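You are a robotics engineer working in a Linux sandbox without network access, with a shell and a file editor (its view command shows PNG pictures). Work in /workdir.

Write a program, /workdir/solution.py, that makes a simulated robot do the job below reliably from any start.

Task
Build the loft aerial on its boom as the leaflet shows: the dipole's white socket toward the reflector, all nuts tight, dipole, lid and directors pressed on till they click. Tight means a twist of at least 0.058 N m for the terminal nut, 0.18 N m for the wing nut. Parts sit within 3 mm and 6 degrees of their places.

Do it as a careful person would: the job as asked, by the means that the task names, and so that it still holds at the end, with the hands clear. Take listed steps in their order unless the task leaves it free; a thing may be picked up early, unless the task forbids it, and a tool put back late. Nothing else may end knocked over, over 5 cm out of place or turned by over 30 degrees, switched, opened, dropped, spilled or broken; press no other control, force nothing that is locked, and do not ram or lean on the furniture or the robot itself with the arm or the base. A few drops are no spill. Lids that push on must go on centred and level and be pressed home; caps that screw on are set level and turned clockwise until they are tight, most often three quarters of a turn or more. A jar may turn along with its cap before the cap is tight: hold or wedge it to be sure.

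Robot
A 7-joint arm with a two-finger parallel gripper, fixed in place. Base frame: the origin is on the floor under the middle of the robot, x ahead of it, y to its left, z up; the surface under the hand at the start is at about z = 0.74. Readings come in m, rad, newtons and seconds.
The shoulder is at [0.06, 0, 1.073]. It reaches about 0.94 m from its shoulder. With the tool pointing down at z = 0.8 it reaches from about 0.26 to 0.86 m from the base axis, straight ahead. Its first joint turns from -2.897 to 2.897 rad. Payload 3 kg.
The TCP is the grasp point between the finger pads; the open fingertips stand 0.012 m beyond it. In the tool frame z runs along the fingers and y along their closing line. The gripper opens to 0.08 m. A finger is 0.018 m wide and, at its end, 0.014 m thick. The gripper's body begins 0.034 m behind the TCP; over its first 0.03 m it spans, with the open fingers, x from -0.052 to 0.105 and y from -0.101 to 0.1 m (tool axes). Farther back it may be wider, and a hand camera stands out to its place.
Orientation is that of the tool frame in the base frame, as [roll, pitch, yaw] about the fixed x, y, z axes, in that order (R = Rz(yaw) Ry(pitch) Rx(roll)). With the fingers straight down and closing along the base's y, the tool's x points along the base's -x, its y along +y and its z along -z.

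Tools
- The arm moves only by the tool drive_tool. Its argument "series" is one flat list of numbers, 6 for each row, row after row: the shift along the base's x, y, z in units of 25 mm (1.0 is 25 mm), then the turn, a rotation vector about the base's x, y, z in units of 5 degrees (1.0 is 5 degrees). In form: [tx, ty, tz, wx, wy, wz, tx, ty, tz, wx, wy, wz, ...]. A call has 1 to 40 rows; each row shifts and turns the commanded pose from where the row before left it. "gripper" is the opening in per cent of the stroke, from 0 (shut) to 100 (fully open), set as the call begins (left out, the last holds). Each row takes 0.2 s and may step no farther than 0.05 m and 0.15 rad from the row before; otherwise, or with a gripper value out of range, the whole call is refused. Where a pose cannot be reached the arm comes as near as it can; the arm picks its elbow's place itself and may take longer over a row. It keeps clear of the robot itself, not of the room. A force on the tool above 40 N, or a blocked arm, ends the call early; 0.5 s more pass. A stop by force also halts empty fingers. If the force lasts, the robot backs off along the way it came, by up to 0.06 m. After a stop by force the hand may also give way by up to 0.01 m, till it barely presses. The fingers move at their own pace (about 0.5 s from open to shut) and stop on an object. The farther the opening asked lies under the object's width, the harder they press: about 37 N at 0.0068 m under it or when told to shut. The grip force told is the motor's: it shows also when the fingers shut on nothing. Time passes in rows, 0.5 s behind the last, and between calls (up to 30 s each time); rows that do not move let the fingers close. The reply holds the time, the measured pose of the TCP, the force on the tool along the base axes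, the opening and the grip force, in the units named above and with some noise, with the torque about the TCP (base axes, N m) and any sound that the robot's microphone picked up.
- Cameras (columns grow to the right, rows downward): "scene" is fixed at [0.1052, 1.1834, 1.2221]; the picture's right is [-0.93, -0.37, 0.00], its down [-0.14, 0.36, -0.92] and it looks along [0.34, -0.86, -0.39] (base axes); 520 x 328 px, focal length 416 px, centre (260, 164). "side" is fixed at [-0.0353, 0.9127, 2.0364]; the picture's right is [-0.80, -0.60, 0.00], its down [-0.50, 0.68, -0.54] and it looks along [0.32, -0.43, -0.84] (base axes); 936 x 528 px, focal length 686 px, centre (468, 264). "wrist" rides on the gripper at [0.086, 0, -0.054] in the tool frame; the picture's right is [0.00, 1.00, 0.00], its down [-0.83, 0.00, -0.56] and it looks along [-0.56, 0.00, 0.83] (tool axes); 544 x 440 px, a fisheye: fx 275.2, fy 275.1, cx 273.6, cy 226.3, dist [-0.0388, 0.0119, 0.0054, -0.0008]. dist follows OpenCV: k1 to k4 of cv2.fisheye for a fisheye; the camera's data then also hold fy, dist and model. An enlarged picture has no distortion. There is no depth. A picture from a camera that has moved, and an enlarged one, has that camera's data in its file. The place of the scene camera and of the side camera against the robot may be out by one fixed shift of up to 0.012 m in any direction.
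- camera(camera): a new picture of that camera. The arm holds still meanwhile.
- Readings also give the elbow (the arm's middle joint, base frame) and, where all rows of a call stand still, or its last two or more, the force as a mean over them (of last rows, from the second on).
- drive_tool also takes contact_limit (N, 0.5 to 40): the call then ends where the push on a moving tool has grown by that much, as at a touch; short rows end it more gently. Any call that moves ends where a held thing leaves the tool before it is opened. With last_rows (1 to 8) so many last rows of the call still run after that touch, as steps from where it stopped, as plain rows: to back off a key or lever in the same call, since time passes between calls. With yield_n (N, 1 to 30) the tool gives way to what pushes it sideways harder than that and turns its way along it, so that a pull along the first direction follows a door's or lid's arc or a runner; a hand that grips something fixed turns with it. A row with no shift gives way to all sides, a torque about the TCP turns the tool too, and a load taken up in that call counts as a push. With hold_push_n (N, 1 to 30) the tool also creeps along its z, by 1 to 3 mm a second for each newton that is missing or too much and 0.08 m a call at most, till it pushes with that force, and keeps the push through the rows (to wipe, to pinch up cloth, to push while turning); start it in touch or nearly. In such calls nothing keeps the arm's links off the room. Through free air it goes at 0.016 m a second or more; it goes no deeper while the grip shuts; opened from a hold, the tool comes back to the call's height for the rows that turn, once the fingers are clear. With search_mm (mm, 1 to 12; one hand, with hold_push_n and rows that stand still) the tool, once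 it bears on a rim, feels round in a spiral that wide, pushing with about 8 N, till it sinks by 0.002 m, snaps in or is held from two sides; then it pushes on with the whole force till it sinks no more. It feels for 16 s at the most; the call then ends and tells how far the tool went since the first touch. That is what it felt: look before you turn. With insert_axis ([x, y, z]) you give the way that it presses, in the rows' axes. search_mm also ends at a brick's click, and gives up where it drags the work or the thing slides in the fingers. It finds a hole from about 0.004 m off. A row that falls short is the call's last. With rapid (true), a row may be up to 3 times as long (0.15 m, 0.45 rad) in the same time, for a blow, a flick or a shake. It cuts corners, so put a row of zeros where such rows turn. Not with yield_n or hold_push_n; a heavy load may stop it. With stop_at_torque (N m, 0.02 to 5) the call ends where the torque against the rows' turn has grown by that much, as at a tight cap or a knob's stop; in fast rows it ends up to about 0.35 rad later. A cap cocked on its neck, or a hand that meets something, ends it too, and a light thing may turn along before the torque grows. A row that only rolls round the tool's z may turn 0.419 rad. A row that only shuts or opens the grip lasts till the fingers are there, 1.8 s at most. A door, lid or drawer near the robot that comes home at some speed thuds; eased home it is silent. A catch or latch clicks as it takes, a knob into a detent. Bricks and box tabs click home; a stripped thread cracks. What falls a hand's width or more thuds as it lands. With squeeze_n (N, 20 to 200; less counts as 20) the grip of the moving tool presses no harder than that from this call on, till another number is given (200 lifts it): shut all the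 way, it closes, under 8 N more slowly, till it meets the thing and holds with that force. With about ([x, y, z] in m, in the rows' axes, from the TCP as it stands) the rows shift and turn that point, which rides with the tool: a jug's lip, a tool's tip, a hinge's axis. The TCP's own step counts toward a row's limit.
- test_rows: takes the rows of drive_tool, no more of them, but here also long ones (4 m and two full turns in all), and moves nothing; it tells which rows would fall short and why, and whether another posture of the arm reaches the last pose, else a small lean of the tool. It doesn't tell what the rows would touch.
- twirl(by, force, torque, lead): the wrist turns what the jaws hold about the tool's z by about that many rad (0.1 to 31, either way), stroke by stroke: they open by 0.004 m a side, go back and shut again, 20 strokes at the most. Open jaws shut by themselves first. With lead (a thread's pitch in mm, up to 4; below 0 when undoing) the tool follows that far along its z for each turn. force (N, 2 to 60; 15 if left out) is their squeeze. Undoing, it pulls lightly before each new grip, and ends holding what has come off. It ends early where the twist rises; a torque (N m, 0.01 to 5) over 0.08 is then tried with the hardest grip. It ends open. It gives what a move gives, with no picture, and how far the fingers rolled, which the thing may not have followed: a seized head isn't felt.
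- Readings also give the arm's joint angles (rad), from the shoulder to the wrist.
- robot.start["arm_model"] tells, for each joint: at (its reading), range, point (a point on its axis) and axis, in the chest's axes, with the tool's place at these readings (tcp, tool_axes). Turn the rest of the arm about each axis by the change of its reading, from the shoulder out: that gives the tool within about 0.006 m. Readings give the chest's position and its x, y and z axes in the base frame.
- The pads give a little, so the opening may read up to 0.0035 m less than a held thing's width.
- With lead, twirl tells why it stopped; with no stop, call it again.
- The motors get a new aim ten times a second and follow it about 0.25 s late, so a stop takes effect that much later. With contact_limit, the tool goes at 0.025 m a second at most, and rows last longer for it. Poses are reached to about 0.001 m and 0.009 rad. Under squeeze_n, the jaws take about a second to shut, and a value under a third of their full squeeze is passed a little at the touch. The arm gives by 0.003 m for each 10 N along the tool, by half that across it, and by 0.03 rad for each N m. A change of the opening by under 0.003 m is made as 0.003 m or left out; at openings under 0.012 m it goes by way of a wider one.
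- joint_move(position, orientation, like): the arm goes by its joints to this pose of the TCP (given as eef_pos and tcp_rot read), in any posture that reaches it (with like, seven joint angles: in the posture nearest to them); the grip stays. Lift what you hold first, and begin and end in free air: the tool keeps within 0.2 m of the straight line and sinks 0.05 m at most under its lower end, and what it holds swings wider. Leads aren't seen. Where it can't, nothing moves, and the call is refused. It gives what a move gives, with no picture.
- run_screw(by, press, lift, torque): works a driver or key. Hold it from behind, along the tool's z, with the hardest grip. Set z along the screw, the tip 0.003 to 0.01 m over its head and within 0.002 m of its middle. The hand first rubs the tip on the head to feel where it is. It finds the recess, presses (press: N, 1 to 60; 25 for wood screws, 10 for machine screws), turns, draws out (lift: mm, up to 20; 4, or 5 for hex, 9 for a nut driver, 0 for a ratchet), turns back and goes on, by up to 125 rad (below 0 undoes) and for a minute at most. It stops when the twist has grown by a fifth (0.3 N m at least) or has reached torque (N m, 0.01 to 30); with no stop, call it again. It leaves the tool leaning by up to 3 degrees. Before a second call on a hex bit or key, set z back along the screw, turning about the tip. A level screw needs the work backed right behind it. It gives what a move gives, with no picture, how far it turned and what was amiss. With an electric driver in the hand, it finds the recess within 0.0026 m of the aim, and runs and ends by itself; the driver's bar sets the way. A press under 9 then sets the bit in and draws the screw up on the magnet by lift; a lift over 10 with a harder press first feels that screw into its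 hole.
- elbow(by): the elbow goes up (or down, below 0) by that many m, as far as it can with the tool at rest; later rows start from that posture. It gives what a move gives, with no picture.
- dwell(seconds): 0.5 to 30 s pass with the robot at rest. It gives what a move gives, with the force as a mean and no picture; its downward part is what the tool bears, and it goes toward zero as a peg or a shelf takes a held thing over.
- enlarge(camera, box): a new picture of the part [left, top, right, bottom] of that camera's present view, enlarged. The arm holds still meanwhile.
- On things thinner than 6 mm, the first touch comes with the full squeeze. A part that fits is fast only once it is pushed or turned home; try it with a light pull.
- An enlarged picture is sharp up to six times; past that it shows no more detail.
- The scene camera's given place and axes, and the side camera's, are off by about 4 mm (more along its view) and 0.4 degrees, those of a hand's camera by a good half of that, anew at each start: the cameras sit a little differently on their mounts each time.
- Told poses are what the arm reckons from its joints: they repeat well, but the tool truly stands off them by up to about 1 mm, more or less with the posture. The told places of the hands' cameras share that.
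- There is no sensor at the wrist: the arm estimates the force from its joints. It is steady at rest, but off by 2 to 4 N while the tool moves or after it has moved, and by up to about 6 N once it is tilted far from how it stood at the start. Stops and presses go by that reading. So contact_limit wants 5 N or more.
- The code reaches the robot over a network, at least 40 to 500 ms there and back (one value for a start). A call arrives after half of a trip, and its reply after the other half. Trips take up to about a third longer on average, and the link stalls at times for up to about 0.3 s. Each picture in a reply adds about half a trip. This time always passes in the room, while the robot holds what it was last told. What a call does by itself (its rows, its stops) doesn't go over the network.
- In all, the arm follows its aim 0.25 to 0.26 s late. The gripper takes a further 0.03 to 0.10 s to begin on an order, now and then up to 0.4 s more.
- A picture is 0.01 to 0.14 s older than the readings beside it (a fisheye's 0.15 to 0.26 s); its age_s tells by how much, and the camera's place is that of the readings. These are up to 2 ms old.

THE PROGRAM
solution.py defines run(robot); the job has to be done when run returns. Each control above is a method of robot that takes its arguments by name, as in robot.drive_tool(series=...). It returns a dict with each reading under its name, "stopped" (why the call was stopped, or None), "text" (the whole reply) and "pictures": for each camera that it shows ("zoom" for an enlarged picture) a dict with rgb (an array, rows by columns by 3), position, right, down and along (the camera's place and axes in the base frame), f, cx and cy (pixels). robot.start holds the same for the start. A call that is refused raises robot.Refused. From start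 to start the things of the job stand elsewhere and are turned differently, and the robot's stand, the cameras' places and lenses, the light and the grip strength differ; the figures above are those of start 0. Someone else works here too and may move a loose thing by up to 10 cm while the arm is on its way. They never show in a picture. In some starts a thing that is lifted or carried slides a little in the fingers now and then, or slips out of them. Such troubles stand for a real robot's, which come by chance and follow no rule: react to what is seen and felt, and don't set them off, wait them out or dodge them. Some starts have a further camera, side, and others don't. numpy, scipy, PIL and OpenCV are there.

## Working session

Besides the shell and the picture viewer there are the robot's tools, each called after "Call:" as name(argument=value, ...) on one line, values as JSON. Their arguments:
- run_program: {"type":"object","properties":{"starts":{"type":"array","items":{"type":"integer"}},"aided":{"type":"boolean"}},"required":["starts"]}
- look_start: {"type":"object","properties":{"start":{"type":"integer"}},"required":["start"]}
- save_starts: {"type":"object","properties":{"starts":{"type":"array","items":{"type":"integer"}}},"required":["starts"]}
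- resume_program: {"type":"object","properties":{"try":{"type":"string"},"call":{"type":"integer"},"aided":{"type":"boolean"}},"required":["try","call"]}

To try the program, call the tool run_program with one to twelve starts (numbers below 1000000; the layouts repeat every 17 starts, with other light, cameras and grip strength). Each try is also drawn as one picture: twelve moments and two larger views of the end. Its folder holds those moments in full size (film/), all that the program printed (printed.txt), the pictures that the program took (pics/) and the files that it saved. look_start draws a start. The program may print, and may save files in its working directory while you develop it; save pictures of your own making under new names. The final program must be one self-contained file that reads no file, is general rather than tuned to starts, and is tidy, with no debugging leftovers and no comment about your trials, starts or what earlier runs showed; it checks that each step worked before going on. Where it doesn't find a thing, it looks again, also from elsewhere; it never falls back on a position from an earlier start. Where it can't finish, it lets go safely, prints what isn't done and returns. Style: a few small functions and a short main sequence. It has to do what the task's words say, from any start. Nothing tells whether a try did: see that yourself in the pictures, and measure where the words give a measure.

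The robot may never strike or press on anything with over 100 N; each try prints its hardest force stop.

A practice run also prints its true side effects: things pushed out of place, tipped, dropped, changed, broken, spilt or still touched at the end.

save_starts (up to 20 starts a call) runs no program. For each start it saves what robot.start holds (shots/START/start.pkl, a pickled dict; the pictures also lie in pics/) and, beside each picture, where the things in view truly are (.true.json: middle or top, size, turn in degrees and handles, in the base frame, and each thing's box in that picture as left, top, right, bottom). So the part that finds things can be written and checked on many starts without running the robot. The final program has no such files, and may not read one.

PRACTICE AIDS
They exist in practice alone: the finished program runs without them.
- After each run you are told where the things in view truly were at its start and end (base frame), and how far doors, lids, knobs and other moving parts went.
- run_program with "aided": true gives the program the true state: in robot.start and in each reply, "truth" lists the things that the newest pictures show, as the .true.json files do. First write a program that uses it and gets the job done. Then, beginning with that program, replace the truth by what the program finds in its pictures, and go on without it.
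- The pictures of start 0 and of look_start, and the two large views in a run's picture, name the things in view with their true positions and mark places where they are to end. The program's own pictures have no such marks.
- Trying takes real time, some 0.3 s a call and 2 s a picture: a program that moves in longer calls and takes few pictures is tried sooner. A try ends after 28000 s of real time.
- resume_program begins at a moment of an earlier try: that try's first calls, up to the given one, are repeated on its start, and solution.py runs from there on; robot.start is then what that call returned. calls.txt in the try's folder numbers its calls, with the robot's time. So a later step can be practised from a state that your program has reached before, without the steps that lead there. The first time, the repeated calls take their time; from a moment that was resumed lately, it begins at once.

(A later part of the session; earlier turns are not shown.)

```bash
cd /workdir && cat src/i_mount.py src/j_main.py dev/log.py dev/main.py; cat dev/brief.sh dev/calls.sh dev/tools.py
```

```text
# ---------------------------------------------------------------- mounting

def in_hand(view, part, blockers):
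    """The tool's pose in the frame of the part that it holds, as a view shows it."""
    def pose(values):
        return view.tool @ nudge(values) @ inv(part.grasp.tool)

    spread = (1.0 * MM, 0.4 * MM, 0.8 * MM, 0.008, 0.01, 0.012)
    values, share = fit(lambda at: [(view, part.shape, pose(at), view.hand() + blockers)], spread, (1.5, 0.8, 0.4, 0.2))
    log('in hand', len(VIEWS) - 1, part.kind.name, share, values[:3] * 1000, np.degrees(values[3:]), check(part.kind, pose(values)))
    return inv(pose(values)) @ view.tool, share


def seat_offset(view, bench, part):
    """How far sideways the boom and what is on it appear from where they are reckoned to be."""
    fixed = [(BOOM, bench.boom)] + [(other.shape, other.pose) for other in bench.parts if other.mounted]
    front = view.hand() + [(part.shape, view.tool @ inv(part.grasp.tool))]

    def scene(values):
        things = [(shape, shift(*values) @ T) for shape, T in fixed]
        return [(view, *thing, front + [other for other in things if other is not thing]) for thing in things]

    values, share = fit(scene, (1.0 * MM, 1.0 * MM, 0.8 * MM), (1.5, 0.8, 0.4, 0.2))
    log('seat', share, values @ view.tool[:3, :3] * 1000)
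    return shift(*values[:2])


def line_up(arm, bench, part, seat, posture):
    """Carries the part to above its seat, measures both there and lines them up. Returns the seat's pose."""
    room = bench.room(part)
    clear = next(z for z in np.arange(0.01, 0.08, 0.002) if room.around(part.shape, shift(z=z) @ seat) > 0.006)
    carry(arm, bench, part, shift(z=clear) @ seat @ part.grasp.tool, posture)
    stretch = [seat[:3, 3] + 0.055 * s * bench.boom[:3, 0] for s in SIDES]
    body = np.clip(corners(part, arm.tool @ inv(part.grasp.tool)), seat[:3, 3] - 0.06, seat[:3, 3] + 0.09)
    view = arm.look(np.vstack([stretch, body]), 0.004)
    held, share = in_hand(view, part, bench.things(part))
    if share < 0.4 or gap(held, part.grasp.tool)[1] > 5:
        raise Trouble(f"the {part.kind.name} has shifted in the fingers")
    part.grasp.tool = held
    seat = seat_offset(view, bench, part) @ seat
    for z in sorted({clear - 0.003, min(clear - 0.003, 0.015)}, reverse=True):
        if not arm.settle(shift(z=z) @ seat @ held, inv(held)[:3, 3], contact_limit=8):
            break
    return seat


def height(arm, part, seat):
    log('   where', (inv(seat) @ arm.tool @ inv(part.grasp.tool))[:3, 3] * 1000)
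    return (arm.tool @ inv(part.grasp.tool) - seat)[2, 3]


def feel_in(arm, push):
    arm.drive([], rest=5, hold_push_n=push, search_mm=3)


def lower_home(arm, part, seat):
    """Lets a part down over its studs."""
    for _ in range(5):
        arm.move(shift(z=-height(arm, part, seat) - 3 * MM) @ arm.aim, step=0.003, contact_limit=6)
        if height(arm, part, seat) < 3.5 * MM:
            return
        feel_in(arm, 10)
    raise Trouble(f"the {part.kind.name} does not go over its stud")


def press_on(arm, part, seat):
    """Presses a part on till it clicks or, with no click heard, withstands a light pull."""
    snaps = arm.snaps
    for push in (25, 30, 30):
        feel_in(arm, push)
        left = height(arm, part, seat)
        if left < 8 * MM and arm.snaps > snaps:
            return
        if left < 2.5 * MM and not arm.move(shift(z=0.008) @ arm.aim, step=0.001, contact_limit=8):
            return
    raise Trouble(f"the {part.kind.name} did not click")


def set_on_thread(arm, part, seat):
    feel_in(arm, 6)
    if not 2.5 * MM < height(arm, part, seat) < 8.5 * MM:
        raise Trouble(f"the {part.kind.name} missed its stud")


def rolled(T, degrees, step):
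    return [T @ turn(Z, angle) for angle in np.linspace(0, degrees, int(abs(degrees) / step) + 2)[1:]]


def stroke(arm, end):
    """Rolls the hand on to an end pose. True if the nut stops it twice at the same place."""
    def left():
        return (heading(arm.aim[:3, 0]) - heading(end[:3, 0]) + 60) % 360 - 60

    stopped_at = np.inf
    while not arm.drive(rolled(end @ turn(Z, -left()), left(), 5.5), stop_at_torque=0.45):
        log('   torque stop at', left())
        if stopped_at - left() < 12:
            return True
        stopped_at = left()
        arm.drive(rolled(arm.aim, -10, 5))
    return False


def screw_on_wing_nut(arm, part, seat):
    """Starts the nut in the grip, then turns it by its wings with half-open fingers, stroke by stroke."""
    set_on_thread(arm, part, seat)
    arm.drive(rolled(arm.aim, min(200, np.degrees(arm.kinematics.high[6] - 0.35 - arm.joints[6])), 12), hold_push_n=4)
    end = pointing_down(apply(seat, (0, 0, 0.019)), heading(-arm.tool[:3, 0]))
    arm.grip(0.02)
    part.grasp, part.pose, back = None, seat, 180
    for count in range(24):
        above = shift(z=0.022) @ end
        left = (heading(arm.aim[:3, 0]) - heading(end[:3, 0]) + 60) % 360 - 60
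        arm.drive(between(arm.aim, above @ turn(Z, -left), 0.012) + rolled(above @ turn(Z, -left), left - back, 22))
        if not arm.move(end @ turn(Z, -back), step=0.01, contact_limit=8):
            back = 40 + (back - 100) % 180
        elif stroke(arm, end):
            log('   tight after', count + 1)
            return
        else:
            back = 220
    raise Trouble("the wing nut did not come tight")


def screw_on_terminal_nut(arm, part, seat):
    """Twirls the nut down till the twist stops it twice at the same place."""
    set_on_thread(arm, part, seat)
    part.grasp, part.pose, turned = None, seat, 0.0
    for _ in range(8):
        reading = arm.call("twirl", by=20, force=20, torque=0.08, lead=0.65 * (turned < 42))
        roll = abs(float(re.search(r"fingers rolled: (\S+)", reading["text"])[1]))
        turned += roll
        if "twist" in (reading["stopped"] or "") and roll < 0.3:
            arm.call("twirl", by=0.5, force=20, torque=0.11)
            return
    raise Trouble("the terminal nut did not come tight")


FASTENERS = {REFLECTOR: lower_home, BOARD: lower_home, WING_NUT: screw_on_wing_nut, TERMINAL_NUT: screw_on_terminal_nut}


def release(arm, bench, part):
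    """Opens the fingers as far as there is room, if they are still shut, and lifts the hand."""
    if part.grasp:
        width, room = round(part.grasp.hold.width / MM), bench.room(part)
        openings = [w for w in (width + 12, width + 8) if w <= 80 and room.around(hand_shape(w), arm.tool) > 1.5 * MM]
        arm.grip((openings + [width + 4])[0] * MM)
    part.grasp = None
    arm.move(shift(z=0.045) @ arm.aim, step=0.01, contact_limit=12)


def seated(view, bench, part):
    """Whether the view shows the part on its seat."""
    kind, blockers = part.kind, view.hand() + bench.things(part)
    spread = (1.5 * MM,) * 3 + (0.02, 0.02, 1.0 if kind is WING_NUT else 0.02)
    values, share = fit(lambda at: [(view, part.shape, about_middle(kind, part.pose, at), blockers)], spread, (1.5, 0.8, 0.4, 0.3))
    log('seated', len(VIEWS) - 1, kind.name, share, values[:3] * 1000, np.degrees(values[3:]), check(kind, part.pose))
    return share > 0.5 and np.linalg.norm(values[:3]) < 3 * MM and np.linalg.norm(values[3:5]) < np.radians(4)


def inspect(arm, bench, part):
    """Makes sure of a mounted part from where the hand is, or else from other sides."""
    if not seated(arm.look(corners(part, part.pose)), bench, part):
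        views = (look_at(arm, bench, part.middle, part.kind.radius + 0.01, 0.15 + part.kind.radius, side, part)
                 for side in ((0.4, -0.7, 1), (0.7, 0.3, 1), Z))
        if not any(seated(view, bench, part) for view in views):
            raise Trouble(f"the {part.kind.name} is not on its seat")


def mount(arm, bench, part, grasp, source, seat, posture):
    log('MOUNT', part.kind.name, 'hold', part.kind.holds.index(grasp.hold), 'margin', grasp.margin, 'q7', posture[6])
    take(arm, bench, part, grasp, source)
    seat = line_up(arm, bench, part, seat, posture)
    FASTENERS.get(part.kind, press_on)(arm, part, seat)
    release(arm, bench, part)
    part.pose, part.mounted = bench.seat(part), True
    if part.kind is WING_NUT:
        part.pose = part.pose @ turn(Z, heading(arm.tool[:3, 0]) - heading(bench.boom[:3, 0]) + 42)
    inspect(arm, bench, part)


# ---------------------------------------------------------------- the job

def advance(arm, bench, part):
    """Mounts the part if it stands ready, else makes one move toward that."""
    locate(arm, bench, part)
    room = bench.room(part)
    for margin in MARGINS:
        if plan := plan_mount(arm.kinematics, bench, room, part, part.pose, margin):
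            return mount(arm, bench, part, *plan)
    return prepare(arm, bench, part)


def rescue(arm, bench, part):
    """Moves a part out of the way of what is yet to be mounted."""
    locate(arm, bench, part)
    if not stays_in_reach(arm.kinematics, bench, part):
        prepare(arm, bench, part)


def attempt(action, arm, bench, part):
    bench.in_work = None
    try:
        action(arm, bench, part)
    except Trouble as trouble:
        print(f"Starting again: {trouble}.")
        log('TROUBLE', trouble)
        for _ in range(3):
            with contextlib.suppress(Trouble):
                return recover(arm, bench)


def do_step(arm, bench, part):
    for later in bench.parts[bench.parts.index(part) + 1:]:
        for _ in range(4):
            if later.pose is not None and not stays_in_reach(arm.kinematics, bench, later):
                attempt(rescue, arm, bench, later)
    for _ in range(14):
        attempt(advance, arm, bench, part)
        if part.mounted:
            return
    raise Trouble(f"the {part.kind.name} could not be mounted")


def look_round(arm):
    """Finds the boom, the leaflet and the parts."""
    bench = Bench(find_boom(arm))
    calibrate(arm, bench)
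    bench.leaflet = find_leaflet(arm, bench)
    survey(arm, bench, bench.parts)
    return bench


def run(robot):
    arm, done = Arm(robot), 0
    try:
        bench = look_round(arm)
        for part in bench.parts:
            do_step(arm, bench, part)
            done += 1
        print("The aerial is built.")
    except Trouble as trouble:
        print(f"Stopped: {trouble}. Not mounted: {', '.join(kind.name for kind, _ in STEPS[done:])}.")
    with contextlib.suppress(Trouble):
        arm.move(raised(arm.aim, TABLE_Z + 0.25), contact_limit=15)
        arm.grip(0.08)

import pickle, time, traceback
LOG = open('log.txt', 'w')
VIEWS = []
def log(*a):
    print(*[np.round(np.asarray(x, float), 4).tolist() if isinstance(x, (np.ndarray, np.floating)) else (round(x, 4) if isinstance(x, float) else x) for x in a], file=LOG, flush=True)
class Kept:
    def __init__(s, v): s.__dict__.update({k: getattr(v, k) for k in ('rgb', 'f', 'centre', 'told', 'camera', 'tool', 'opening', 'tag', 'tc')})
_picture = Arm.picture
def picture(self, box):
    v = _picture(self, box); v.joints = self.joints; v.tag = ''; v.tc = self.table_colour; VIEWS.append(Kept(v)); return v
Arm.picture = picture
_call = Arm.call
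SKIP = ('time','eef_pos','tcp_rot','contact_force','wrist_torque','gripper_width','grip_force','joint angles','elbow','chest position','chest axes',"joints allow a turn about the tool's z of",'truth','mean force')
NCALL = [0]
def call(self, name, **k):
    r = _call(self, name, **k)
    extra = [l for l in r['text'].split('\n') if l.split(':')[0] not in SKIP and l.strip()]
    kk = {a: (len(b) // 6 if a == 'series' else b) for a, b in k.items() if a not in ('position', 'orientation', 'like')}
    log('   >', r['time'], name, kk, 'p', r['eef_pos'], 'F', r['contact_force'], 'Tz', r['wrist_torque'][2], 'w', r['gripper_width'], r['grip_force'], r['stopped'] or '', extra or '')
    return r
Arm.call = call
def dump(**more):
    keep = [dict(rgb=cv2.imencode('.png', v.rgb, [cv2.IMWRITE_PNG_COMPRESSION, 1])[1], f=v.f, centre=v.centre, told=v.told, camera=v.camera, tool=v.tool, opening=v.opening, tag=v.tag, tc=v.tc) for v in VIEWS]
    pickle.dump(dict(views=keep, **more), open('dump.pkl', 'wb'))

TRUTH = {}
LAST = []
CALLS = [0]
class Watch:
    def __init__(s, robot): s.robot = robot
    def __getattr__(s, k):
        f = getattr(s.robot, k)
        if not callable(f) or isinstance(f, type): return f
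        def g(**a):
            r = f(**a); CALLS[0] += 1
            if k == 'enlarge':
                LAST[:] = r.get('truth') or []
                for x in LAST: TRUTH[(x['name'], tuple(x['centre']))] = x
            return r
        return g
watch = Watch
NAMES = {'red director': 'long director', 'yellow director': 'medium director', 'blue director': 'short director', 'lid': 'junction lid', 'dipole': 'folded dipole', 'reflector': 'reflector screen'}
def check(kind, T):
    c = apply(T, kind.middle); xs = [x for x in LAST if x['name'] == NAMES.get(kind.name, kind.name)]
    if not xs: return ''
    x = min(xs, key=lambda x: np.linalg.norm(c - x['centre']))
    return f"[true d {((c - x['centre']) * 1000).round(1).tolist()} tilt {x['tilt']} yaw {x['yaw']} vs {heading(np.cross(T[:3, 1], Z)) if kind not in (WING_NUT, TERMINAL_NUT) else heading(T[:3, 0]):.1f}]"
def save_state(arm, bench, name):
    pickle.dump(dict(boom=bench.boom, leaflet=bench.leaflet, parts=[(p.pose, p.mounted) for p in bench.parts], kin=arm.kinematics.__dict__, lens={k: v for k, v in arm.lens.items()},
                     told_mount=arm.told_mount, correction=arm.correction, tc=arm.table_colour, calls=CALLS[0]), open(f'state_{name}.pkl', 'wb'))
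    log('STATE', name, 'calls', CALLS[0], 'views', len(VIEWS))
def load_state(robot, path):
    S = pickle.load(open(path, 'rb')); arm = Arm.__new__(Arm); arm.robot, arm.reading = robot, robot.start
    arm.kinematics = Kinematics.__new__(Kinematics); arm.kinematics.__dict__.update(S['kin'])
    arm.aim, arm.lens, arm.told_mount, arm.correction, arm.table_colour = arm.tool, S['lens'], S['told_mount'], S['correction'], S['tc']
    arm.snaps = 0
    bench = Bench(S['boom']); bench.leaflet = S['leaflet']; CALLS[0] = S['calls']
    for p, (T, m) in zip(bench.parts, S['parts']): p.pose, p.mounted = T, m
    return arm, bench
_run, _do_step = run, do_step
def do_step(arm, bench, part):
    k = bench.parts.index(part)
    save_state(arm, bench, f's{k}'); log('==== STEP', k, part.kind.name, 't', arm.reading['time'])
    _do_step(arm, bench, part)
def run(robot):
    robot = watch(robot)
    try:
        _run(robot)
    except Exception:
        log(traceback.format_exc()); print('EXCEPTION')
    log('END calls', CALLS[0])
    dump()
#!/bin/bash
# brief.sh RUN : the log without calls, numbers shortened
grep -v '^   >' /workdir/runs/*$1*/log.txt | grep -vE "   try|   hyp|   roll|SWING|STATE" | sed -E 's/([0-9]\.[0-9]{2})[0-9]+/\1/g; s/ director//g; s/terminal nut/tnut/g; s/matching //g; s/true d //' | cut -c1-${2:-170}
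#!/bin/bash
# calls.sh RUN FROM TO : log lines, shortened
sed -n "$2,$3p" /workdir/runs/*$1*/log.txt | grep -vE "   try|   hyp|   roll" | sed -E "s/'stops so far: [0-9]+, the hardest at [0-9]+ N',? ?//; s/\[\]//; s/drive_tool //; s/'series': //; s/\(the readings are from after the stop\); the commanded pose is now the measured one//g; s/\['stopped.*//; s/'contact_limit'/cl/; s/'//g" | cut -c1-${4:-230}
import sys,pickle,glob,json,time
sys.path.insert(0,'/workdir/dev')
from mont import mont
for _f in sorted(glob.glob('/workdir/src/[a-y]_*.py')): exec(compile(open(_f).read(),_f,'exec'))
np.set_printoptions(precision=4,suppress=True,linewidth=160)
def toolpose(p,r):
    T=shift(*p); T[:3,:3]=Rotation.from_euler('xyz',r).as_matrix(); return T
def load(run):
    S=pickle.load(open(f'/workdir/runs/{run}/shots.pkl','rb'))
    V=[]
    for s in S:
        v=View(s['pic'],toolpose(s['pos'],s['rot']),s.get('w',0.08)); v.tag=s['tag']; v.truth=s.get('truth'); V.append(v)
    return V
def mkview(s):
    T=s['told']
    v=View(dict(rgb=cv2.imdecode(s['rgb'],1),f=s['f'],cx=s['centre'][0]+.5,cy=s['centre'][1]+.5,position=T[:3,3],right=T[:3,0],down=T[:3,1],along=T[:3,2]),s['tool'],s['opening'],s.get('tc'))
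    v.camera=s['camera']; v.tag=s['tag']; return v
class Lazy:
    def __init__(s,raw): s.raw=raw; s.c={}
    def __len__(s): return len(s.raw)
    def __getitem__(s,i):
        if isinstance(i,slice): return [s[k] for k in range(*i.indices(len(s)))]
        if i not in s.c: s.c[i]=mkview(s.raw[i])
        return s.c[i]
def undump(run):
    D=pickle.load(open(glob.glob(f'/workdir/runs/{run}*/dump.pkl')[0] if not run.startswith('/') else run+'/dump.pkl','rb'))
    D['views']=Lazy(D['views']); return D
def truth(n):
    d={}
    for f in glob.glob(f'/workdir/shots/{n%17}/pics/*.true.json'):
        for x in json.load(open(f))['things']: d[(x['name'],tuple(x['centre']))]=x
    return list(d.values())
def draw(view,items,k=1,gamma=0.75):
    im=cv2.resize((255*(view.rgb/255.)**gamma).astype('u1'),None,fx=k,fy=k,interpolation=cv2.INTER_CUBIC)
    for shape,T,bl in items:
        idx=outline(view,shape,T,bl,5000)
        for p in (view.project(apply(T,shape.points[idx]))+0.5)*k-0.5:
            cv2.circle(im,(int(p[0]*16),int(p[1]*16)),9,(255,0,255),-1,cv2.LINE_AA,4)
    return im
def data(n):
    D=undump(f'01[0-2]_start{n}'); D['boom'],C=pickle.load(open(f'/workdir/tmp/cal{n}.pkl','rb'))
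    tc=np.median([mkview(s).middle_colour for s in D['views'].raw[D['n0']:D['n0']+6]],0)
    for s in D['views'].raw: s['camera']=s['told']@C; s['tc']=tc
    return D

KIND={'long director':LONG,'medium director':MEDIUM,'short director':SHORT,'matching board':BOARD,'terminal nut':TERMINAL_NUT,'wing nut':WING_NUT,'junction lid':LID,'folded dipole':DIPOLE,'reflector screen':REFLECTOR,'aerial leaflet':SHEET}
def err(kind,T,x):
    d=(apply(T,kind.middle)-x['centre'])*1000
    tilt=np.degrees(np.arccos(np.clip(T[2,2],-1,1)))
    return d,tilt
LOGGED=[]
def log(*a): LOGGED.append(a)
def check(*a): return ''
```

View /workdir/tmp/m.png

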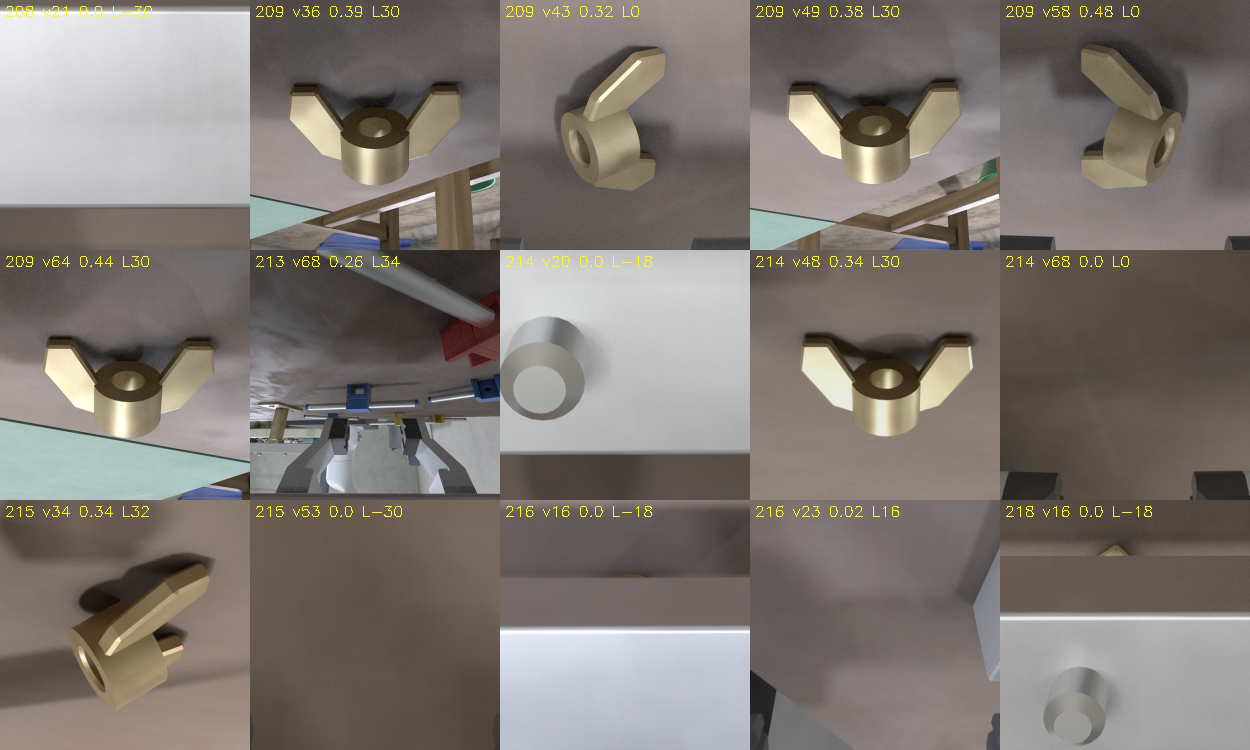

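```bash
cd /workdir && ls runs | tail -15; dev/brief.sh 029_start211 200 | grep -n "" | sed -n '20,110p'
```

```text
027_start209
027_start210
028_start204
029_start208
029_start209
029_start211
029_start212
029_start213
029_start214
029_start215
029_start216
029_start217
029_start218
029_start219
029_start220
20:found reflector 0.93 0.93 0.83 [[1.4, 1.7, 0.4] tilt 0 yaw -21.0 vs -20.8]
21:found dipole 0.98 0.99 0.98 [[1.8, -0.0, 0.4] tilt 0 yaw 130.0 vs 130.3]
22:survey 14 missing []
23:==== STEP 0 reflector t 77.6
24:locate 15 dipole as dipole True q 0.92 sight 0.99 edges 0.84 moved 1.39 up 1.0 [[0.5, 0.3, 0.4] tilt 0 yaw 130.0 vs 130.5]
25:PREP dipole hold 0 twist 0 margin 0.00 lean -18.0 -18.0 to [-0.17, -0.05] tilt [0.0, 0.0]
26:standoff 16 0.81 [0.29, 0.49, 0.0] 0.67 [[0.7, 0.7, 0.4] tilt 0 yaw 130.0 vs 129.9]
27:gripped 69.9 69.6 [-0.35, 0.15, -0.12]
28:down [-0.88, 0.02, -0.12]
29:locate 17 board as board True q 0.92 sight 0.99 edges 1.0 moved 2.92 up 1.0 [[0.8, 0.5, 0.3] tilt 0 yaw -156.0 vs 24.0]
30:PREP board hold 1 twist 0 margin 0.00 lean -18.0 -18.0 to [0.23, -0.13] tilt [0.0, 0.0]
31:standoff 18 0.99 [-1.17, -0.83, 0.0] 0.03 [[-0.3, -0.3, 0.3] tilt 0 yaw -156.0 vs 24.0]
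32:gripped 9.2 10.0 [-0.16, 0.09, -0.27]
33:down [0.06, -0.27, 0.12]
34:locate 19 lid as lid True q 0.97 sight 0.98 edges 1.0 moved 1.89 up 1.0 [[0.7, 0.7, 0.5] tilt 0 yaw -85.0 vs 94.9]
35:PREP lid hold 2 twist 25.13 margin 0.00 lean -18.0 -18.0 to [-0.12, 0.16] tilt [0.0, 0.0]
36:standoff 20 1.0 [0.65, -0.63, 0.0] 0.06 [[1.4, 0.1, 0.5] tilt 0 yaw -85.0 vs 94.8]
37:gripped 53.3 47.6 [-0.20, 0.37, -0.17]
38:down [0.52, -0.70, -0.17]
39:locate 21 blue as blue True q 0.75 sight 0.87 edges 0.86 moved 1.18 up 0.0 [[0.2, -0.8, 0.3] tilt 90 yaw -39.0 vs -39.3]
40:PREP blue hold 11 twist 0 margin 0.00 lean -18.0 -18.0 to [0.57, -0.11] tilt [90.0, 90.0]
41:standoff 22 0.88 [-0.19, 0.27, 0.0] 0.30 [[0.0, -0.5, 0.3] tilt 90 yaw -39.0 vs -39.0]
42:gripped 6.8 8.0 [0.05, -0.01, -0.52]
43:down [1.15, -1.02, 1.37]
44:locate 23 reflector as reflector True q 0.89 sight 0.99 edges 0.82 moved 1.58 up 1.0 [[1.2, 0.2, 0.4] tilt 0 yaw -21.0 vs -20.8]
45:MOUNT reflector hold 0 margin 0.00 q7 0.30
46:standoff 24 0.98 [-0.44, 0.01, 0.0] 0.10 [[0.7, 0.2, 0.4] tilt 0 yaw -21.0 vs -20.7]
47:gripped 2.0 2.0 [0.17, -0.01, -0.12]
48:in hand 25 reflector 0.62 [0.42, 0.04, 0.58] [-0.22, -0.02, -0.21] [[0.7, 1.0, 12.4] tilt 1 yaw -45.0 vs -44.7]
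49:seat 0.96 [-0.21, -0.32, -0.20]
50:   where [-0.58, 2.09, 50.66]
51:   where [-1.35, 1.68, 20.76]
52:   where [-3.57, -0.37, 12.27]
53:   where [-3.34, -0.37, 12.45]
54:   where [-1.83, -2.79, 12.45]
55:   where [-1.83, -2.57, 12.45]
56:   where [-1.99, 2.56, 11.58]
57:   where [-2.20, 2.61, 11.58]
58:   where [-1.17, 2.61, 11.03]
59:   where [-1.38, 2.58, 10.73]
60:TROUBLE the reflector does not go over its stud
61:down [0.07, 1.08, 12.07]
62:found reflector 0.91 0.99 0.84 [[2.3, 0.4, 0.4] tilt 0 yaw -21.0 vs -20.7]
63:survey 26 missing []
64:locate 27 reflector as reflector True q 0.89 sight 0.99 edges 0.70 moved 0.44 up 1.0 [[1.9, 0.4, 0.4] tilt 0 yaw -21.0 vs -20.8]
65:MOUNT reflector hold 0 margin 0.00 q7 0.30
66:standoff 28 0.96 [-0.37, -0.24, 0.0] 0.10 [[1.5, 0.1, 0.4] tilt 0 yaw -21.0 vs -20.7]
67:gripped 2.0 2.0 [0.24, 0.32, 0.37]
68:in hand 29 reflector 0.90 [-0.54, -0.14, -0.97] [0.18, -0.17, -0.14] [[1.1, 0.3, 1.5] tilt 0 yaw -45.0 vs -44.9]
69:seat 0.94 [-0.11, -0.51, -0.34]
70:   where [-0.02, 0.18, 15.41]
71:   where [-0.54, 0.33, 0.86]
72:seated 30 reflector 0.96 [-0.21, -0.04, 1.46] [-0.32, 0.31, -0.06] [[1.1, 0.5, 0.4] tilt 0 yaw -45.0 vs -45.0]
73:==== STEP 1 wing nut t 414.8
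74:locate 31 wing nut as wing nut True q 0.92 sight 0.99 edges 0.98 moved 1.23 up 0.0 [[1.6, 0.3, 0.3] tilt 90 yaw 159.0 vs 158.8]
75:PREP wing nut hold 1 twist 0 margin 0.00 lean 30.0 -52.0 to [0.31, -0.17] tilt [90.0, 0.0]
76:standoff 32 1.0 [-1.13, 0.46, 0.0] 0.27 [[0.5, 0.8, 0.3] tilt 90 yaw 159.0 vs 159.0]
77:gripped 32.6 34.2 [-0.14, 0.24, 0.57]
78:down [-0.26, 0.60, 0.37]
79:locate 33 wing nut as wing nut True q 0.64 sight 0.99 edges 0.89 moved 1.17 up 1.0 [[0.9, 1.0, 0.4] tilt 0 yaw 180.0 vs -0.6]
80:MOUNT wing nut hold 0 margin 0.00 q7 -1.35
81:standoff 34 0.82 [-0.05, -0.37, 0.0] 0.27 [[0.9, 0.6, 0.4] tilt 0 yaw 180.0 vs -0.3]
82:gripped 12.9 13.8 [0.62, -0.12, 0.47]
83:in hand 35 wing nut 0.30 [-1.37, 0.20, -1.50] [-0.05, -0.17, -0.02] [[1.4, 0.4, 2.0] tilt 0 yaw 112.0 vs -45.3]
84:TROUBLE the wing nut has shifted in the fingers
85:down [0.02, -0.02, 0.27]
86:found wing nut 0.60 0.99 0.78 [[2.0, -0.4, 0.4] tilt 0 yaw 157.0 vs 157.0]
87:survey 36 missing []
88:locate 37 wing nut as wing nut True q 0.78 sight 0.99 edges 0.93 moved 0.58 up 1.0 [[1.5, -0.1, 0.4] tilt 0 yaw 157.0 vs 157.0]
89:MOUNT wing nut hold 0 margin 0.00 q7 -1.35
90:standoff 38 0.80 [-0.26, 0.13, 0.0] 0.01 [[1.2, 0.0, 0.4] tilt 0 yaw 157.0 vs 157.0]
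91:gripped 12.7 13.8 [0.05, 0.56, 0.07]
92:in hand 39 wing nut 0.66 [-1.76, -0.43, -1.92] [0.04, -0.14, 0.17] [[0.4, 0.1, 1.6] tilt 0 yaw 135.0 vs 135.0]
93:seat 0.85 [0.16, 0.17, -1.69]
94:   where [0.06, 0.87, 8.91]
95:TROUBLE the wing nut missed its stud
96:survey 40 missing ['wing nut']
97:survey 41 missing ['wing nut']
98:survey 42 missing ['wing nut']
99:found wing nut 0.71 0.90 0.53 [[-55.3, -81.5, -90.7] tilt 0 yaw 128.0 vs -62.7]
100:survey 43 missing []
101:locate 44 wing nut as yellow False q 0.33 sight 0.01 edges 0.0 moved 57.01 up 1.0 [[-370.3, 473.0, 4.8] tilt 90 yaw 41.0 vs 112.5]
102:survey 45 missing ['wing nut']
103:survey 46 missing ['wing nut']
104:survey 47 missing ['wing nut']
105:survey 48 missing ['wing nut']
106:survey 49 missing ['wing nut']
107:survey 50 missing ['wing nut']
108:survey 51 missing ['wing nut']
109:survey 52 missing ['wing nut']
110:survey 53 missing ['wing nut']
```

```bash
cd /workdir && for r in runs/029_* ; do echo "== $r"; grep -v '^   >' $r/log.txt | awk '/PREP wing nut/{p=1} p&&/PREP wing|roll|standoff|gripped|down|TROUBLE/{print} /MOUNT|PREP [^w]|locate/{p=0} /locate.*wing nut/{print}' | sed -E 's/([0-9]\.[0-9])[0-9]+/\1/g; s/wing nut //g; s/true d //; s/margin 0.0 //; s/True q .* edges/e/; s/moved [0-9.]+ //' | awk '/^PREP/{printf "\n"} {printf "%s | ", $0}' | sed -E 's/ +/ /g; s/\[\[[^]]*\] //g; s/ vs [-0-9.]+\]//g; s/standoff [0-9]+/so/g; s/locate [0-9]+ as/loc/g; s/ \[[-0-9., ]+\] [0-9.]+ tilt/ tilt/g' | cut -c1-330; echo; done
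```

```text
== runs/029_start208
loc e 0.9 up 0.0 tilt 90 yaw -161.0 | 
PREP hold 1 twist 0 lean 30.0 -52.0 to [0.0, -0.1] tilt [90.0, 0.0] | roll 0.0 1.0 | so 1.0 tilt 90 yaw -161.0 | gripped 32.3 34.2 [0.0, 0.0, 0.4] | TROUBLE the hand was stopped on its way | roll 7.2 0.9 | loc e 0.9 up 0.0 tilt 90 yaw 166.0 | 
PREP hold 2 twist 0 lean -30.0 -30.0 to [-0.1, -0.1] tilt [90.0, 90.0] | roll -19.6 0.9 | so 0.9 tilt 90 yaw 166.0 | gripped 12.2 13.3 [0.0, 0.0, 0.7] | down [0.0, 0.2, 1.0] | roll -14.3 0.9 | loc e 0.9 up 0.0 tilt 90 yaw 146.0 | 
PREP hold 1 twist 0 lean 30.0 -52.0 to [-0.1, -0.1] tilt [90.0, 0.0] | roll -18.1 0.9 | so 0.9 tilt 90 yaw 146.0 | gripped 0.0 34.2 [-0.3, -0.1, -0.1] | TROUBLE the grip on the missed | roll -6.4 0.5 | TROUBLE the was not found | TROUBLE the was not found | TROUBLE the was not found | TROUBLE the was not found | roll -6.0 0.7 | 

== runs/029_start209
loc e 0.9 up 0.0 tilt 90 yaw 69.0 | 
PREP hold 1 twist 21.3 lean 16.0 16.0 to [0.0, -0.1] tilt [90.0, 90.0] | roll -0.7 0.9 | so 0.9 tilt 90 yaw 69.0 | gripped 31.5 34.2 [0.1, 0.0, 0.5] | down [-0.6, 0.1, 0.8] | loc e 0.9 up 0.0 tilt 90 yaw 49.0 | 
PREP hold 1 twist 0 lean 0.0 0.0 to [-0.1, -0.1] tilt [90.0, 90.0] | roll -18.5 0.9 | so 0.9 tilt 90 yaw 49.0 | gripped 31.3 34.2 [-0.2, -0.3, 0.0] | TROUBLE the hand was stopped on its way | roll 12.4 0.9 | roll 18.1 0.9 | loc e 0.9 up 0.0 tilt 90 yaw -37.0 | 
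PREP hold 2 twist 0 lean 0.0 0.0 to [-0.2, -0.1] tilt [90.0, 90.0] | roll 18.8 0.8 | so 0.8 tilt 90 yaw -37.0 | gripped 13.6 13.3 [0.1, -0.3, -0.1] | down [-0.4, -0.1, 0.1] | roll 12.7 0.9 | loc e 0.9 up 0.0 tilt 90 yaw -67.0 | 
PREP hold 1 twist 0 lean -52.0 34.0 to [-0.2, -0.1] tilt [90.0, 0.0] | roll 20.9 0.9 | so 0.9 tilt 90 yaw -67.0 | gripped 7.4 34.2 [2.1, 2.8, 4.0] | TROUBLE the grip on the missed | roll -3.1 0.7 | roll -10.2 0.6 | loc e 0.6 up 0.0 tilt 121 yaw -94.0 | 
PREP hold 1 twist 0 lean 30.0 -52.0 to [-0.2, -0.1] tilt [90.0, 0.0] | roll -6.8 0.3 | so 0.3 tilt 121 yaw -94.0 | TROUBLE the is not where it was | roll -2.4 0.8 | roll -7.1 0.5 | loc e 0.5 up 0.0 tilt 121 yaw -94.0 | 
PREP hold 1 twist 0 lean 30.0 -52.0 to [-0.2, -0.1] tilt [90.0, 0.0] | roll -11.9 0.3 | so 0.3 tilt 121 yaw -94.0 | TROUBLE the is not where it was | roll -3.7 0.8 | roll -5.5 0.5 | loc False q 0.6 sight 0.9 edges 0.5 up 0.0 tilt 121 yaw -94.0 | loc e 1.0 up 0.0 tilt 121 yaw -94.0 | 
PREP hold 2 twist 0 lean 0.0 0.0 to [-0.2, -0.1] tilt [90.0, 90.0] | roll 5.7 0.3 | so 0.3 tilt 121 yaw -94.0 | TROUBLE the is not where it was | roll -0.6 0.7 | roll -5.6 0.5 | loc False q 0.6 sight 0.9 edges 0.5 up 0.0 tilt 121 yaw -94.0 | loc e 1.0 up 0.0 tilt 121 yaw -94.0 | 
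PREP hold 1 twist 0 lean 0.0 0.0 to [-0.2, -0.1] tilt [90.0, 90.0] | roll -2.0 0.6 | so 0.6 tilt 121 yaw -94.0 | gripped 32.7 34.2 [0.2, 0.2, -0.6] | down [0.0, -0.1, 0.2] | roll -6.0 0.5 | loc e 0.5 up 0.0 tilt 121 yaw -99.0 | 
PREP hold 1 twist 0 lean 30.0 -52.0 to [-0.1, -0.1] tilt [90.0, 0.0] | roll -4.9 0.3 | so 0.3 tilt 121 yaw -99.0 | TROUBLE the is not where it was | roll -3.1 0.8 | roll -7.1 0.5 | loc False q 0.6 sight 0.9 edges 0.5 up 0.0 tilt 121 yaw -99.0 | loc e 0.9 up 0.0 tilt 121 yaw -99.0 | 
PREP hold 1 twist 0 lean 30.0 -52.0 to [-0.2, -0.1] tilt [90.0, 0.0] | roll 0.2 0.4 | so 0.4 tilt 121 yaw -99.0 | TROUBLE the is not where it was | roll 3.8 0.7 | roll -5.8 0.4 | loc yellow director False q 0.0 sight 0.0 edges 0.0 up 1.0 tilt 0 yaw 51.0 | loc e 0.9 up 0.0 tilt 121 yaw -99.0 | 
PREP hold 2 twist 0 lean 0.0 0.0 to [-0.2, -0.1] tilt [90.0, 90.0] | roll -2.1 0.4 | so 0.4 tilt 121 yaw -99.0 | TROUBLE the is not where it was | roll -3.2 0.8 | roll -9.2 0.5 | loc e 0.5 up 0.0 tilt 121 yaw -99.0 | 
PREP hold 1 twist 0 lean 0.0 0.0 to [-0.2, -0.1] tilt [90.0, 90.0] | roll 4.4 0.6 | so 0.6 tilt 121 yaw -99.0 | gripped 32.7 34.2 [0.0, 0.3, 0.1] | down [0.2, -0.7, 0.4] | roll -7.2 0.5 | loc False q 0.6 sight 0.9 edges 0.5 up 0.0 tilt 121 yaw -106.0 | loc e 0.6 up 0.0 tilt 121 yaw -106.0 | 
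PREP hold 1 twist 0 lean 30.0 -52.0 to [-0.2, -0.1] tilt [90.0, 0.0] | roll -0.1 0.4 | so 0.4 tilt 121 yaw -106.0 | TROUBLE the is not where it was | roll -3.1 0.8 | roll -7.1 0.5 | loc e 0.5 up 0.0 tilt 121 yaw -106.0 | 
PREP hold 1 twist 0 lean 30.0 -52.0 to [-0.2, -0.1] tilt [90.0, 0.0] | roll -0.3 0.4 | so 0.4 tilt 121 yaw -106.0 | TROUBLE the is not where it was | roll -0.4 0.8 | roll -7.1 0.5 | loc False q 0.6 sight 0.9 edges 0.5 up 0.0 tilt 121 yaw -106.0 | loc e 0.6 up 0.0 tilt 121 yaw -106.0 | 
PREP hold 1 twist 0 lean 0.0 0.0 to [-0.2, -0.1] tilt [90.0, 90.0] | roll 1.1 0.6 | so 0.6 tilt 121 yaw -106.0 | gripped 32.4 34.2 [0.1, -0.1, -0.2] | down [-0.7, -0.4, -0.6] | 

== runs/029_start211
loc e 0.9 up 0.0 tilt 90 yaw 159.0 | 
PREP hold 1 twist 0 lean 30.0 -52.0 to [0.3, -0.1] tilt [90.0, 0.0] | roll -0.2 1.0 | so 1.0 tilt 90 yaw 159.0 | gripped 32.6 34.2 [-0.1, 0.2, 0.5] | down [-0.2, 0.6, 0.3] | loc e 0.8 up 1.0 tilt 0 yaw 180.0 | loc e 0.9 up 1.0 tilt 0 yaw 157.0 | loc yellow director False q 0.3 sight 0.0 edges 0.0 up 1.0 tilt 90 yaw 41.0 | loc ye

== runs/029_start212
loc e 1.0 up 0.0 tilt 90 yaw -84.0 | 
PREP hold 1 twist 0 lean 30.0 -52.0 to [0.0, -0.1] tilt [90.0, 0.0] | roll 0.0 1.0 | so 1.0 tilt 90 yaw -84.0 | gripped 32.5 34.2 [0.1, -0.4, -0.0] | down [-0.1, 0.5, -0.2] | loc e 0.9 up 1.0 tilt 0 yaw -122.0 | 

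== runs/029_start213
loc e 1.0 up 0.0 tilt 90 yaw -9.0 | 
PREP hold 1 twist 0 lean 30.0 -52.0 to [0.0, -0.1] tilt [90.0, 0.0] | roll -0.0 1.0 | so 1.0 tilt 90 yaw -9.0 | gripped 32.5 34.2 [-0.1, -0.2, -0.0] | down [-0.4, -0.0, 0.4] | loc e 0.9 up 1.0 tilt 0 yaw 50.0 | 

== runs/029_start214
loc e 1.0 up 0.0 tilt 90 yaw 111.0 | 
PREP hold 1 twist 24.0 lean -30.0 -30.0 to [0.2, -0.1] tilt [90.0, 90.0] | roll 5.9 0.9 | so 0.9 tilt 90 yaw 111.0 | gripped 31.2 34.2 [-0.5, 0.2, -0.1] | down [0.0, -0.1, 0.2] | loc e 1.0 up 0.0 tilt 90 yaw 52.0 | 
PREP hold 1 twist 0 lean -52.0 34.0 to [0.1, -0.1] tilt [90.0, 0.0] | roll 20.6 0.9 | so 0.9 tilt 90 yaw 52.0 | gripped 6.5 34.2 [1.7, -0.4, 1.4] | TROUBLE the grip on the missed | roll -2.6 0.8 | loc e 0.7 up 0.0 tilt 121 yaw 21.0 | 
PREP hold 1 twist 0 lean 30.0 -52.0 to [0.2, -0.1] tilt [90.0, 0.0] | roll -13.3 0.3 | so 0.3 tilt 121 yaw 21.0 | TROUBLE the is not where it was | roll 3.6 0.8 | roll -5.5 0.7 | loc e 0.7 up 0.0 tilt 121 yaw 21.0 | 
PREP hold 1 twist 0 lean 30.0 -52.0 to [0.2, -0.1] tilt [90.0, 0.0] | roll 8.8 0.3 | so 0.3 tilt 121 yaw 21.0 | TROUBLE the is not where it was | roll 2.0 0.8 | roll -5.8 0.7 | loc e 0.7 up 0.0 tilt 121 yaw 21.0 | 
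PREP hold 1 twist 0 lean 16.0 16.0 to [0.1, -0.1] tilt [90.0, 90.0] | roll 4.9 0.5 | so 0.5 tilt 121 yaw 21.0 | gripped 31.5 34.2 [0.0, -0.1, -0.4] | down [0.1, 0.4, -0.2] | roll -3.5 1.0 | loc e 1.0 up 0.0 tilt 121 yaw -57.0 | 
PREP hold 1 twist 0 lean -52.0 34.0 to [0.1, -0.1] tilt [90.0, 0.0] | roll 13.8 0.8 | so 0.8 tilt 121 yaw -57.0 | gripped 32.2 34.2 [0.0, -0.4, 0.0] | down [0.6, -0.0, 2.6] | loc e 0.9 up 1.0 tilt 0 yaw -62.0 | 

== runs/029_start215
loc e 0.9 up 0.0 tilt 90 yaw -111.0 | 
PREP hold 1 twist 0 lean -52.0 34.0 to [-0.2, -0.1] tilt [90.0, 0.0] | TROUBLE the hand was stopped on its way | roll -5.5 0.9 | roll 2.4 0.9 | loc e 0.9 up 0.0 tilt 90 yaw -111.0 | 
PREP hold 1 twist 0 lean -52.0 34.0 to [-0.2, -0.1] tilt [90.0, 0.0] | TROUBLE the hand was stopped on its way | roll -0.7 0.9 | roll 0.2 0.9 | loc e 0.9 up 0.0 tilt 90 yaw -111.0 | 
PREP hold 2 twist 0 lean 32.0 32.0 to [-0.2, -0.1] tilt [90.0, 90.0] | roll 0.3 0.8 | so 0.8 tilt 90 yaw -111.0 | gripped 8.6 13.3 [-0.1, -0.4, 0.9] | TROUBLE the grip on the missed | roll 2.7 0.8 | roll 10.1 0.5 | loc e 0.5 up 0.0 tilt 121 yaw -114.0 | 
PREP hold 2 twist 0 lean -50.0 -50.0 to [-0.1, -0.0] tilt [90.0, 90.0] | roll -13.9 0.6 | so 0.6 tilt 121 yaw -114.0 | gripped 8.6 13.3 [-0.0, -0.6, 0.5] | TROUBLE the grip on the missed | roll 4.2 0.8 | roll 11.8 0.5 | loc e 0.5 up 0.0 tilt 121 yaw -114.0 | 
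PREP hold 2 twist 0 lean 32.0 32.0 to [-0.2, -0.1] tilt [90.0, 90.0] | roll 11.7 0.3 | so 0.3 tilt 121 yaw -114.0 | TROUBLE the is not where it was | roll 3.8 0.8 | roll 12.2 0.5 | loc e 0.5 up 0.0 tilt 121 yaw -114.0 | 
PREP hold 1 twist 0 lean -30.0 -30.0 to [-0.1, -0.0] tilt [90.0, 90.0] | roll -4.4 0.5 | so 0.5 tilt 121 yaw -114.0 | gripped 32.3 34.2 [0.2, -0.2, 0.3] | down [0.3, -0.0, 0.1] | roll 4.7 0.8 | loc e 0.8 up 0.0 tilt 121 yaw -114.0 | 
PREP hold 1 twist 0 lean -52.0 34.0 to [-0.2, -0.1] tilt [90.0, 0.0] | roll 15.0 0.7 | so 0.7 tilt 121 yaw -114.0 | gripped 32.3 34.2 [-0.2, -0.0, 0.0] | down [0.2, 0.2, 3.1] | loc e 0.8 up 1.0 tilt 0 yaw -112.0 | 

== runs/029_start216
loc e 1.0 up 0.0 tilt 90 yaw -31.0 | 
PREP hold 1 twist -14.3 lean -18.0 -18.0 to [0.1, 0.1] tilt [90.0, 90.0] | roll 0.0 0.0 | so 0.0 tilt 90 yaw -31.0 | TROUBLE the is not where it was | roll 0.0 0.9 | roll 2.8 0.9 | loc e 0.9 up 0.0 tilt 90 yaw -31.0 | 
PREP hold 1 twist -13.7 lean -18.0 -18.0 to [-0.1, -0.1] tilt [90.0, 90.0] | roll 0.0 0.0 | so 0.0 tilt 90 yaw -31.0 | TROUBLE the is not where it was | roll 0.5 0.9 | roll 4.3 0.9 | loc e 0.9 up 0.0 tilt 90 yaw -31.0 | loc e 1.0 up 0.0 tilt 90 yaw -31.0 | loc e 0.9 up 0.0 tilt 90 yaw -31.0 | loc e 0.9 up 0.0 tilt 90 yaw -31.0 |

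== runs/029_start217
loc e 0.9 up 0.0 tilt 90 yaw -10.0 | 
PREP hold 1 twist 0 lean -52.0 34.0 to [0.1, -0.1] tilt [90.0, 0.0] | roll -14.1 0.8 | so 0.8 tilt 90 yaw -10.0 | gripped 32.5 34.2 [-0.1, -0.6, 0.1] | down [0.0, -0.1, 0.8] | loc e 0.9 up 1.0 tilt 0 yaw 27.0 | 

== runs/029_start218
loc e 0.9 up 0.0 tilt 90 yaw 89.0 | 
PREP hold 1 twist 46.0 lean -18.0 -18.0 to [-0.2, -0.1] tilt [90.0, 90.0] | roll 0.0 0.0 | so 0.0 tilt 90 yaw 89.0 | TROUBLE the is not where it was | roll 0.3 1.0 | roll 0.4 0.9 | loc e 0.9 up 0.0 tilt 90 yaw 89.0 | 
PREP hold 1 twist 45.9 lean -18.0 -18.0 to [-0.2, -0.1] tilt [90.0, 90.0] | roll 0.0 0.0 | so 0.0 tilt 90 yaw 89.0 | TROUBLE the is not where it was | roll -2.0 0.9 | roll 0.4 0.9 | loc e 0.9 up 0.0 tilt 90 yaw 89.0 | 
PREP hold 1 twist 46.1 lean -30.0 -30.0 to [-0.2, -0.1] tilt [90.0, 90.0] | roll 2.0 0.8 | so 0.8 tilt 90 yaw 89.0 | gripped 10.7 34.2 [-0.0, -0.0, 0.2] | TROUBLE the grip on the missed | roll -6.1 1.0 | roll -17.8 0.8 | loc e 0.8 up 0.0 tilt 90 yaw 79.0 | loc e 0.9 up 0.0 tilt 90 yaw 79.0 | loc e 0.9 up 0.0 tilt 90 yaw 79.0 | 
PREP hold 1 twist 40.9 lean -40.0 -40.0 to [0.1, -0.1] tilt [90.0, 90.0] | roll -21.0 0.9 | so 0.9 tilt 90 yaw 79.0 | gripped 28.1 34.2 [-0.0, 0.1, -0.2] | TROUBLE the grip on the missed | roll -7.1 1.0 | roll -18.0 0.9 | loc e 0.9 up 0.0 tilt 90 yaw 79.0 | loc e 0.9 up 0.0 tilt 90 yaw 79.0 | loc e 0.9 up 0.0 tilt 90 yaw 79.0 | 

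== runs/029_start219
loc e 1.0 up 0.0 tilt 90 yaw -22.0 | 
PREP hold 1 twist 0 lean 0.0 0.0 to [-0.1, -0.1] tilt [90.0, 90.0] | roll 0.7 1.0 | so 1.0 tilt 90 yaw -22.0 | gripped 32.2 34.2 [0.3, 0.1, -0.4] | down [0.0, 0.3, 0.3] | roll 18.1 0.9 | loc e 0.9 up 0.0 tilt 90 yaw -62.0 | 
PREP hold 1 twist 0 lean 30.0 -52.0 to [-0.1, -0.1] tilt [90.0, 0.0] | roll -18.4 0.9 | so 0.9 tilt 90 yaw -62.0 | gripped 0.0 34.2 [0.0, -0.3, 0.0] | TROUBLE the grip on the missed | roll -9.4 0.5 | loc e 0.9 up 1.0 tilt 0 yaw -78.0 | 

== runs/029_start220
loc e 1.0 up 0.0 tilt 90 yaw 32.0 | 
PREP hold 1 twist 0 lean 30.0 -52.0 to [0.1, -0.1] tilt [90.0, 0.0] | roll 0.1 0.9 | so 0.9 tilt 90 yaw 32.0 | gripped 32.5 34.2 [0.3, 0.2, -0.1] | down [-0.7, -0.0, -0.0] | loc e 0.8 up 1.0 tilt 0 yaw 33.0 | 
```

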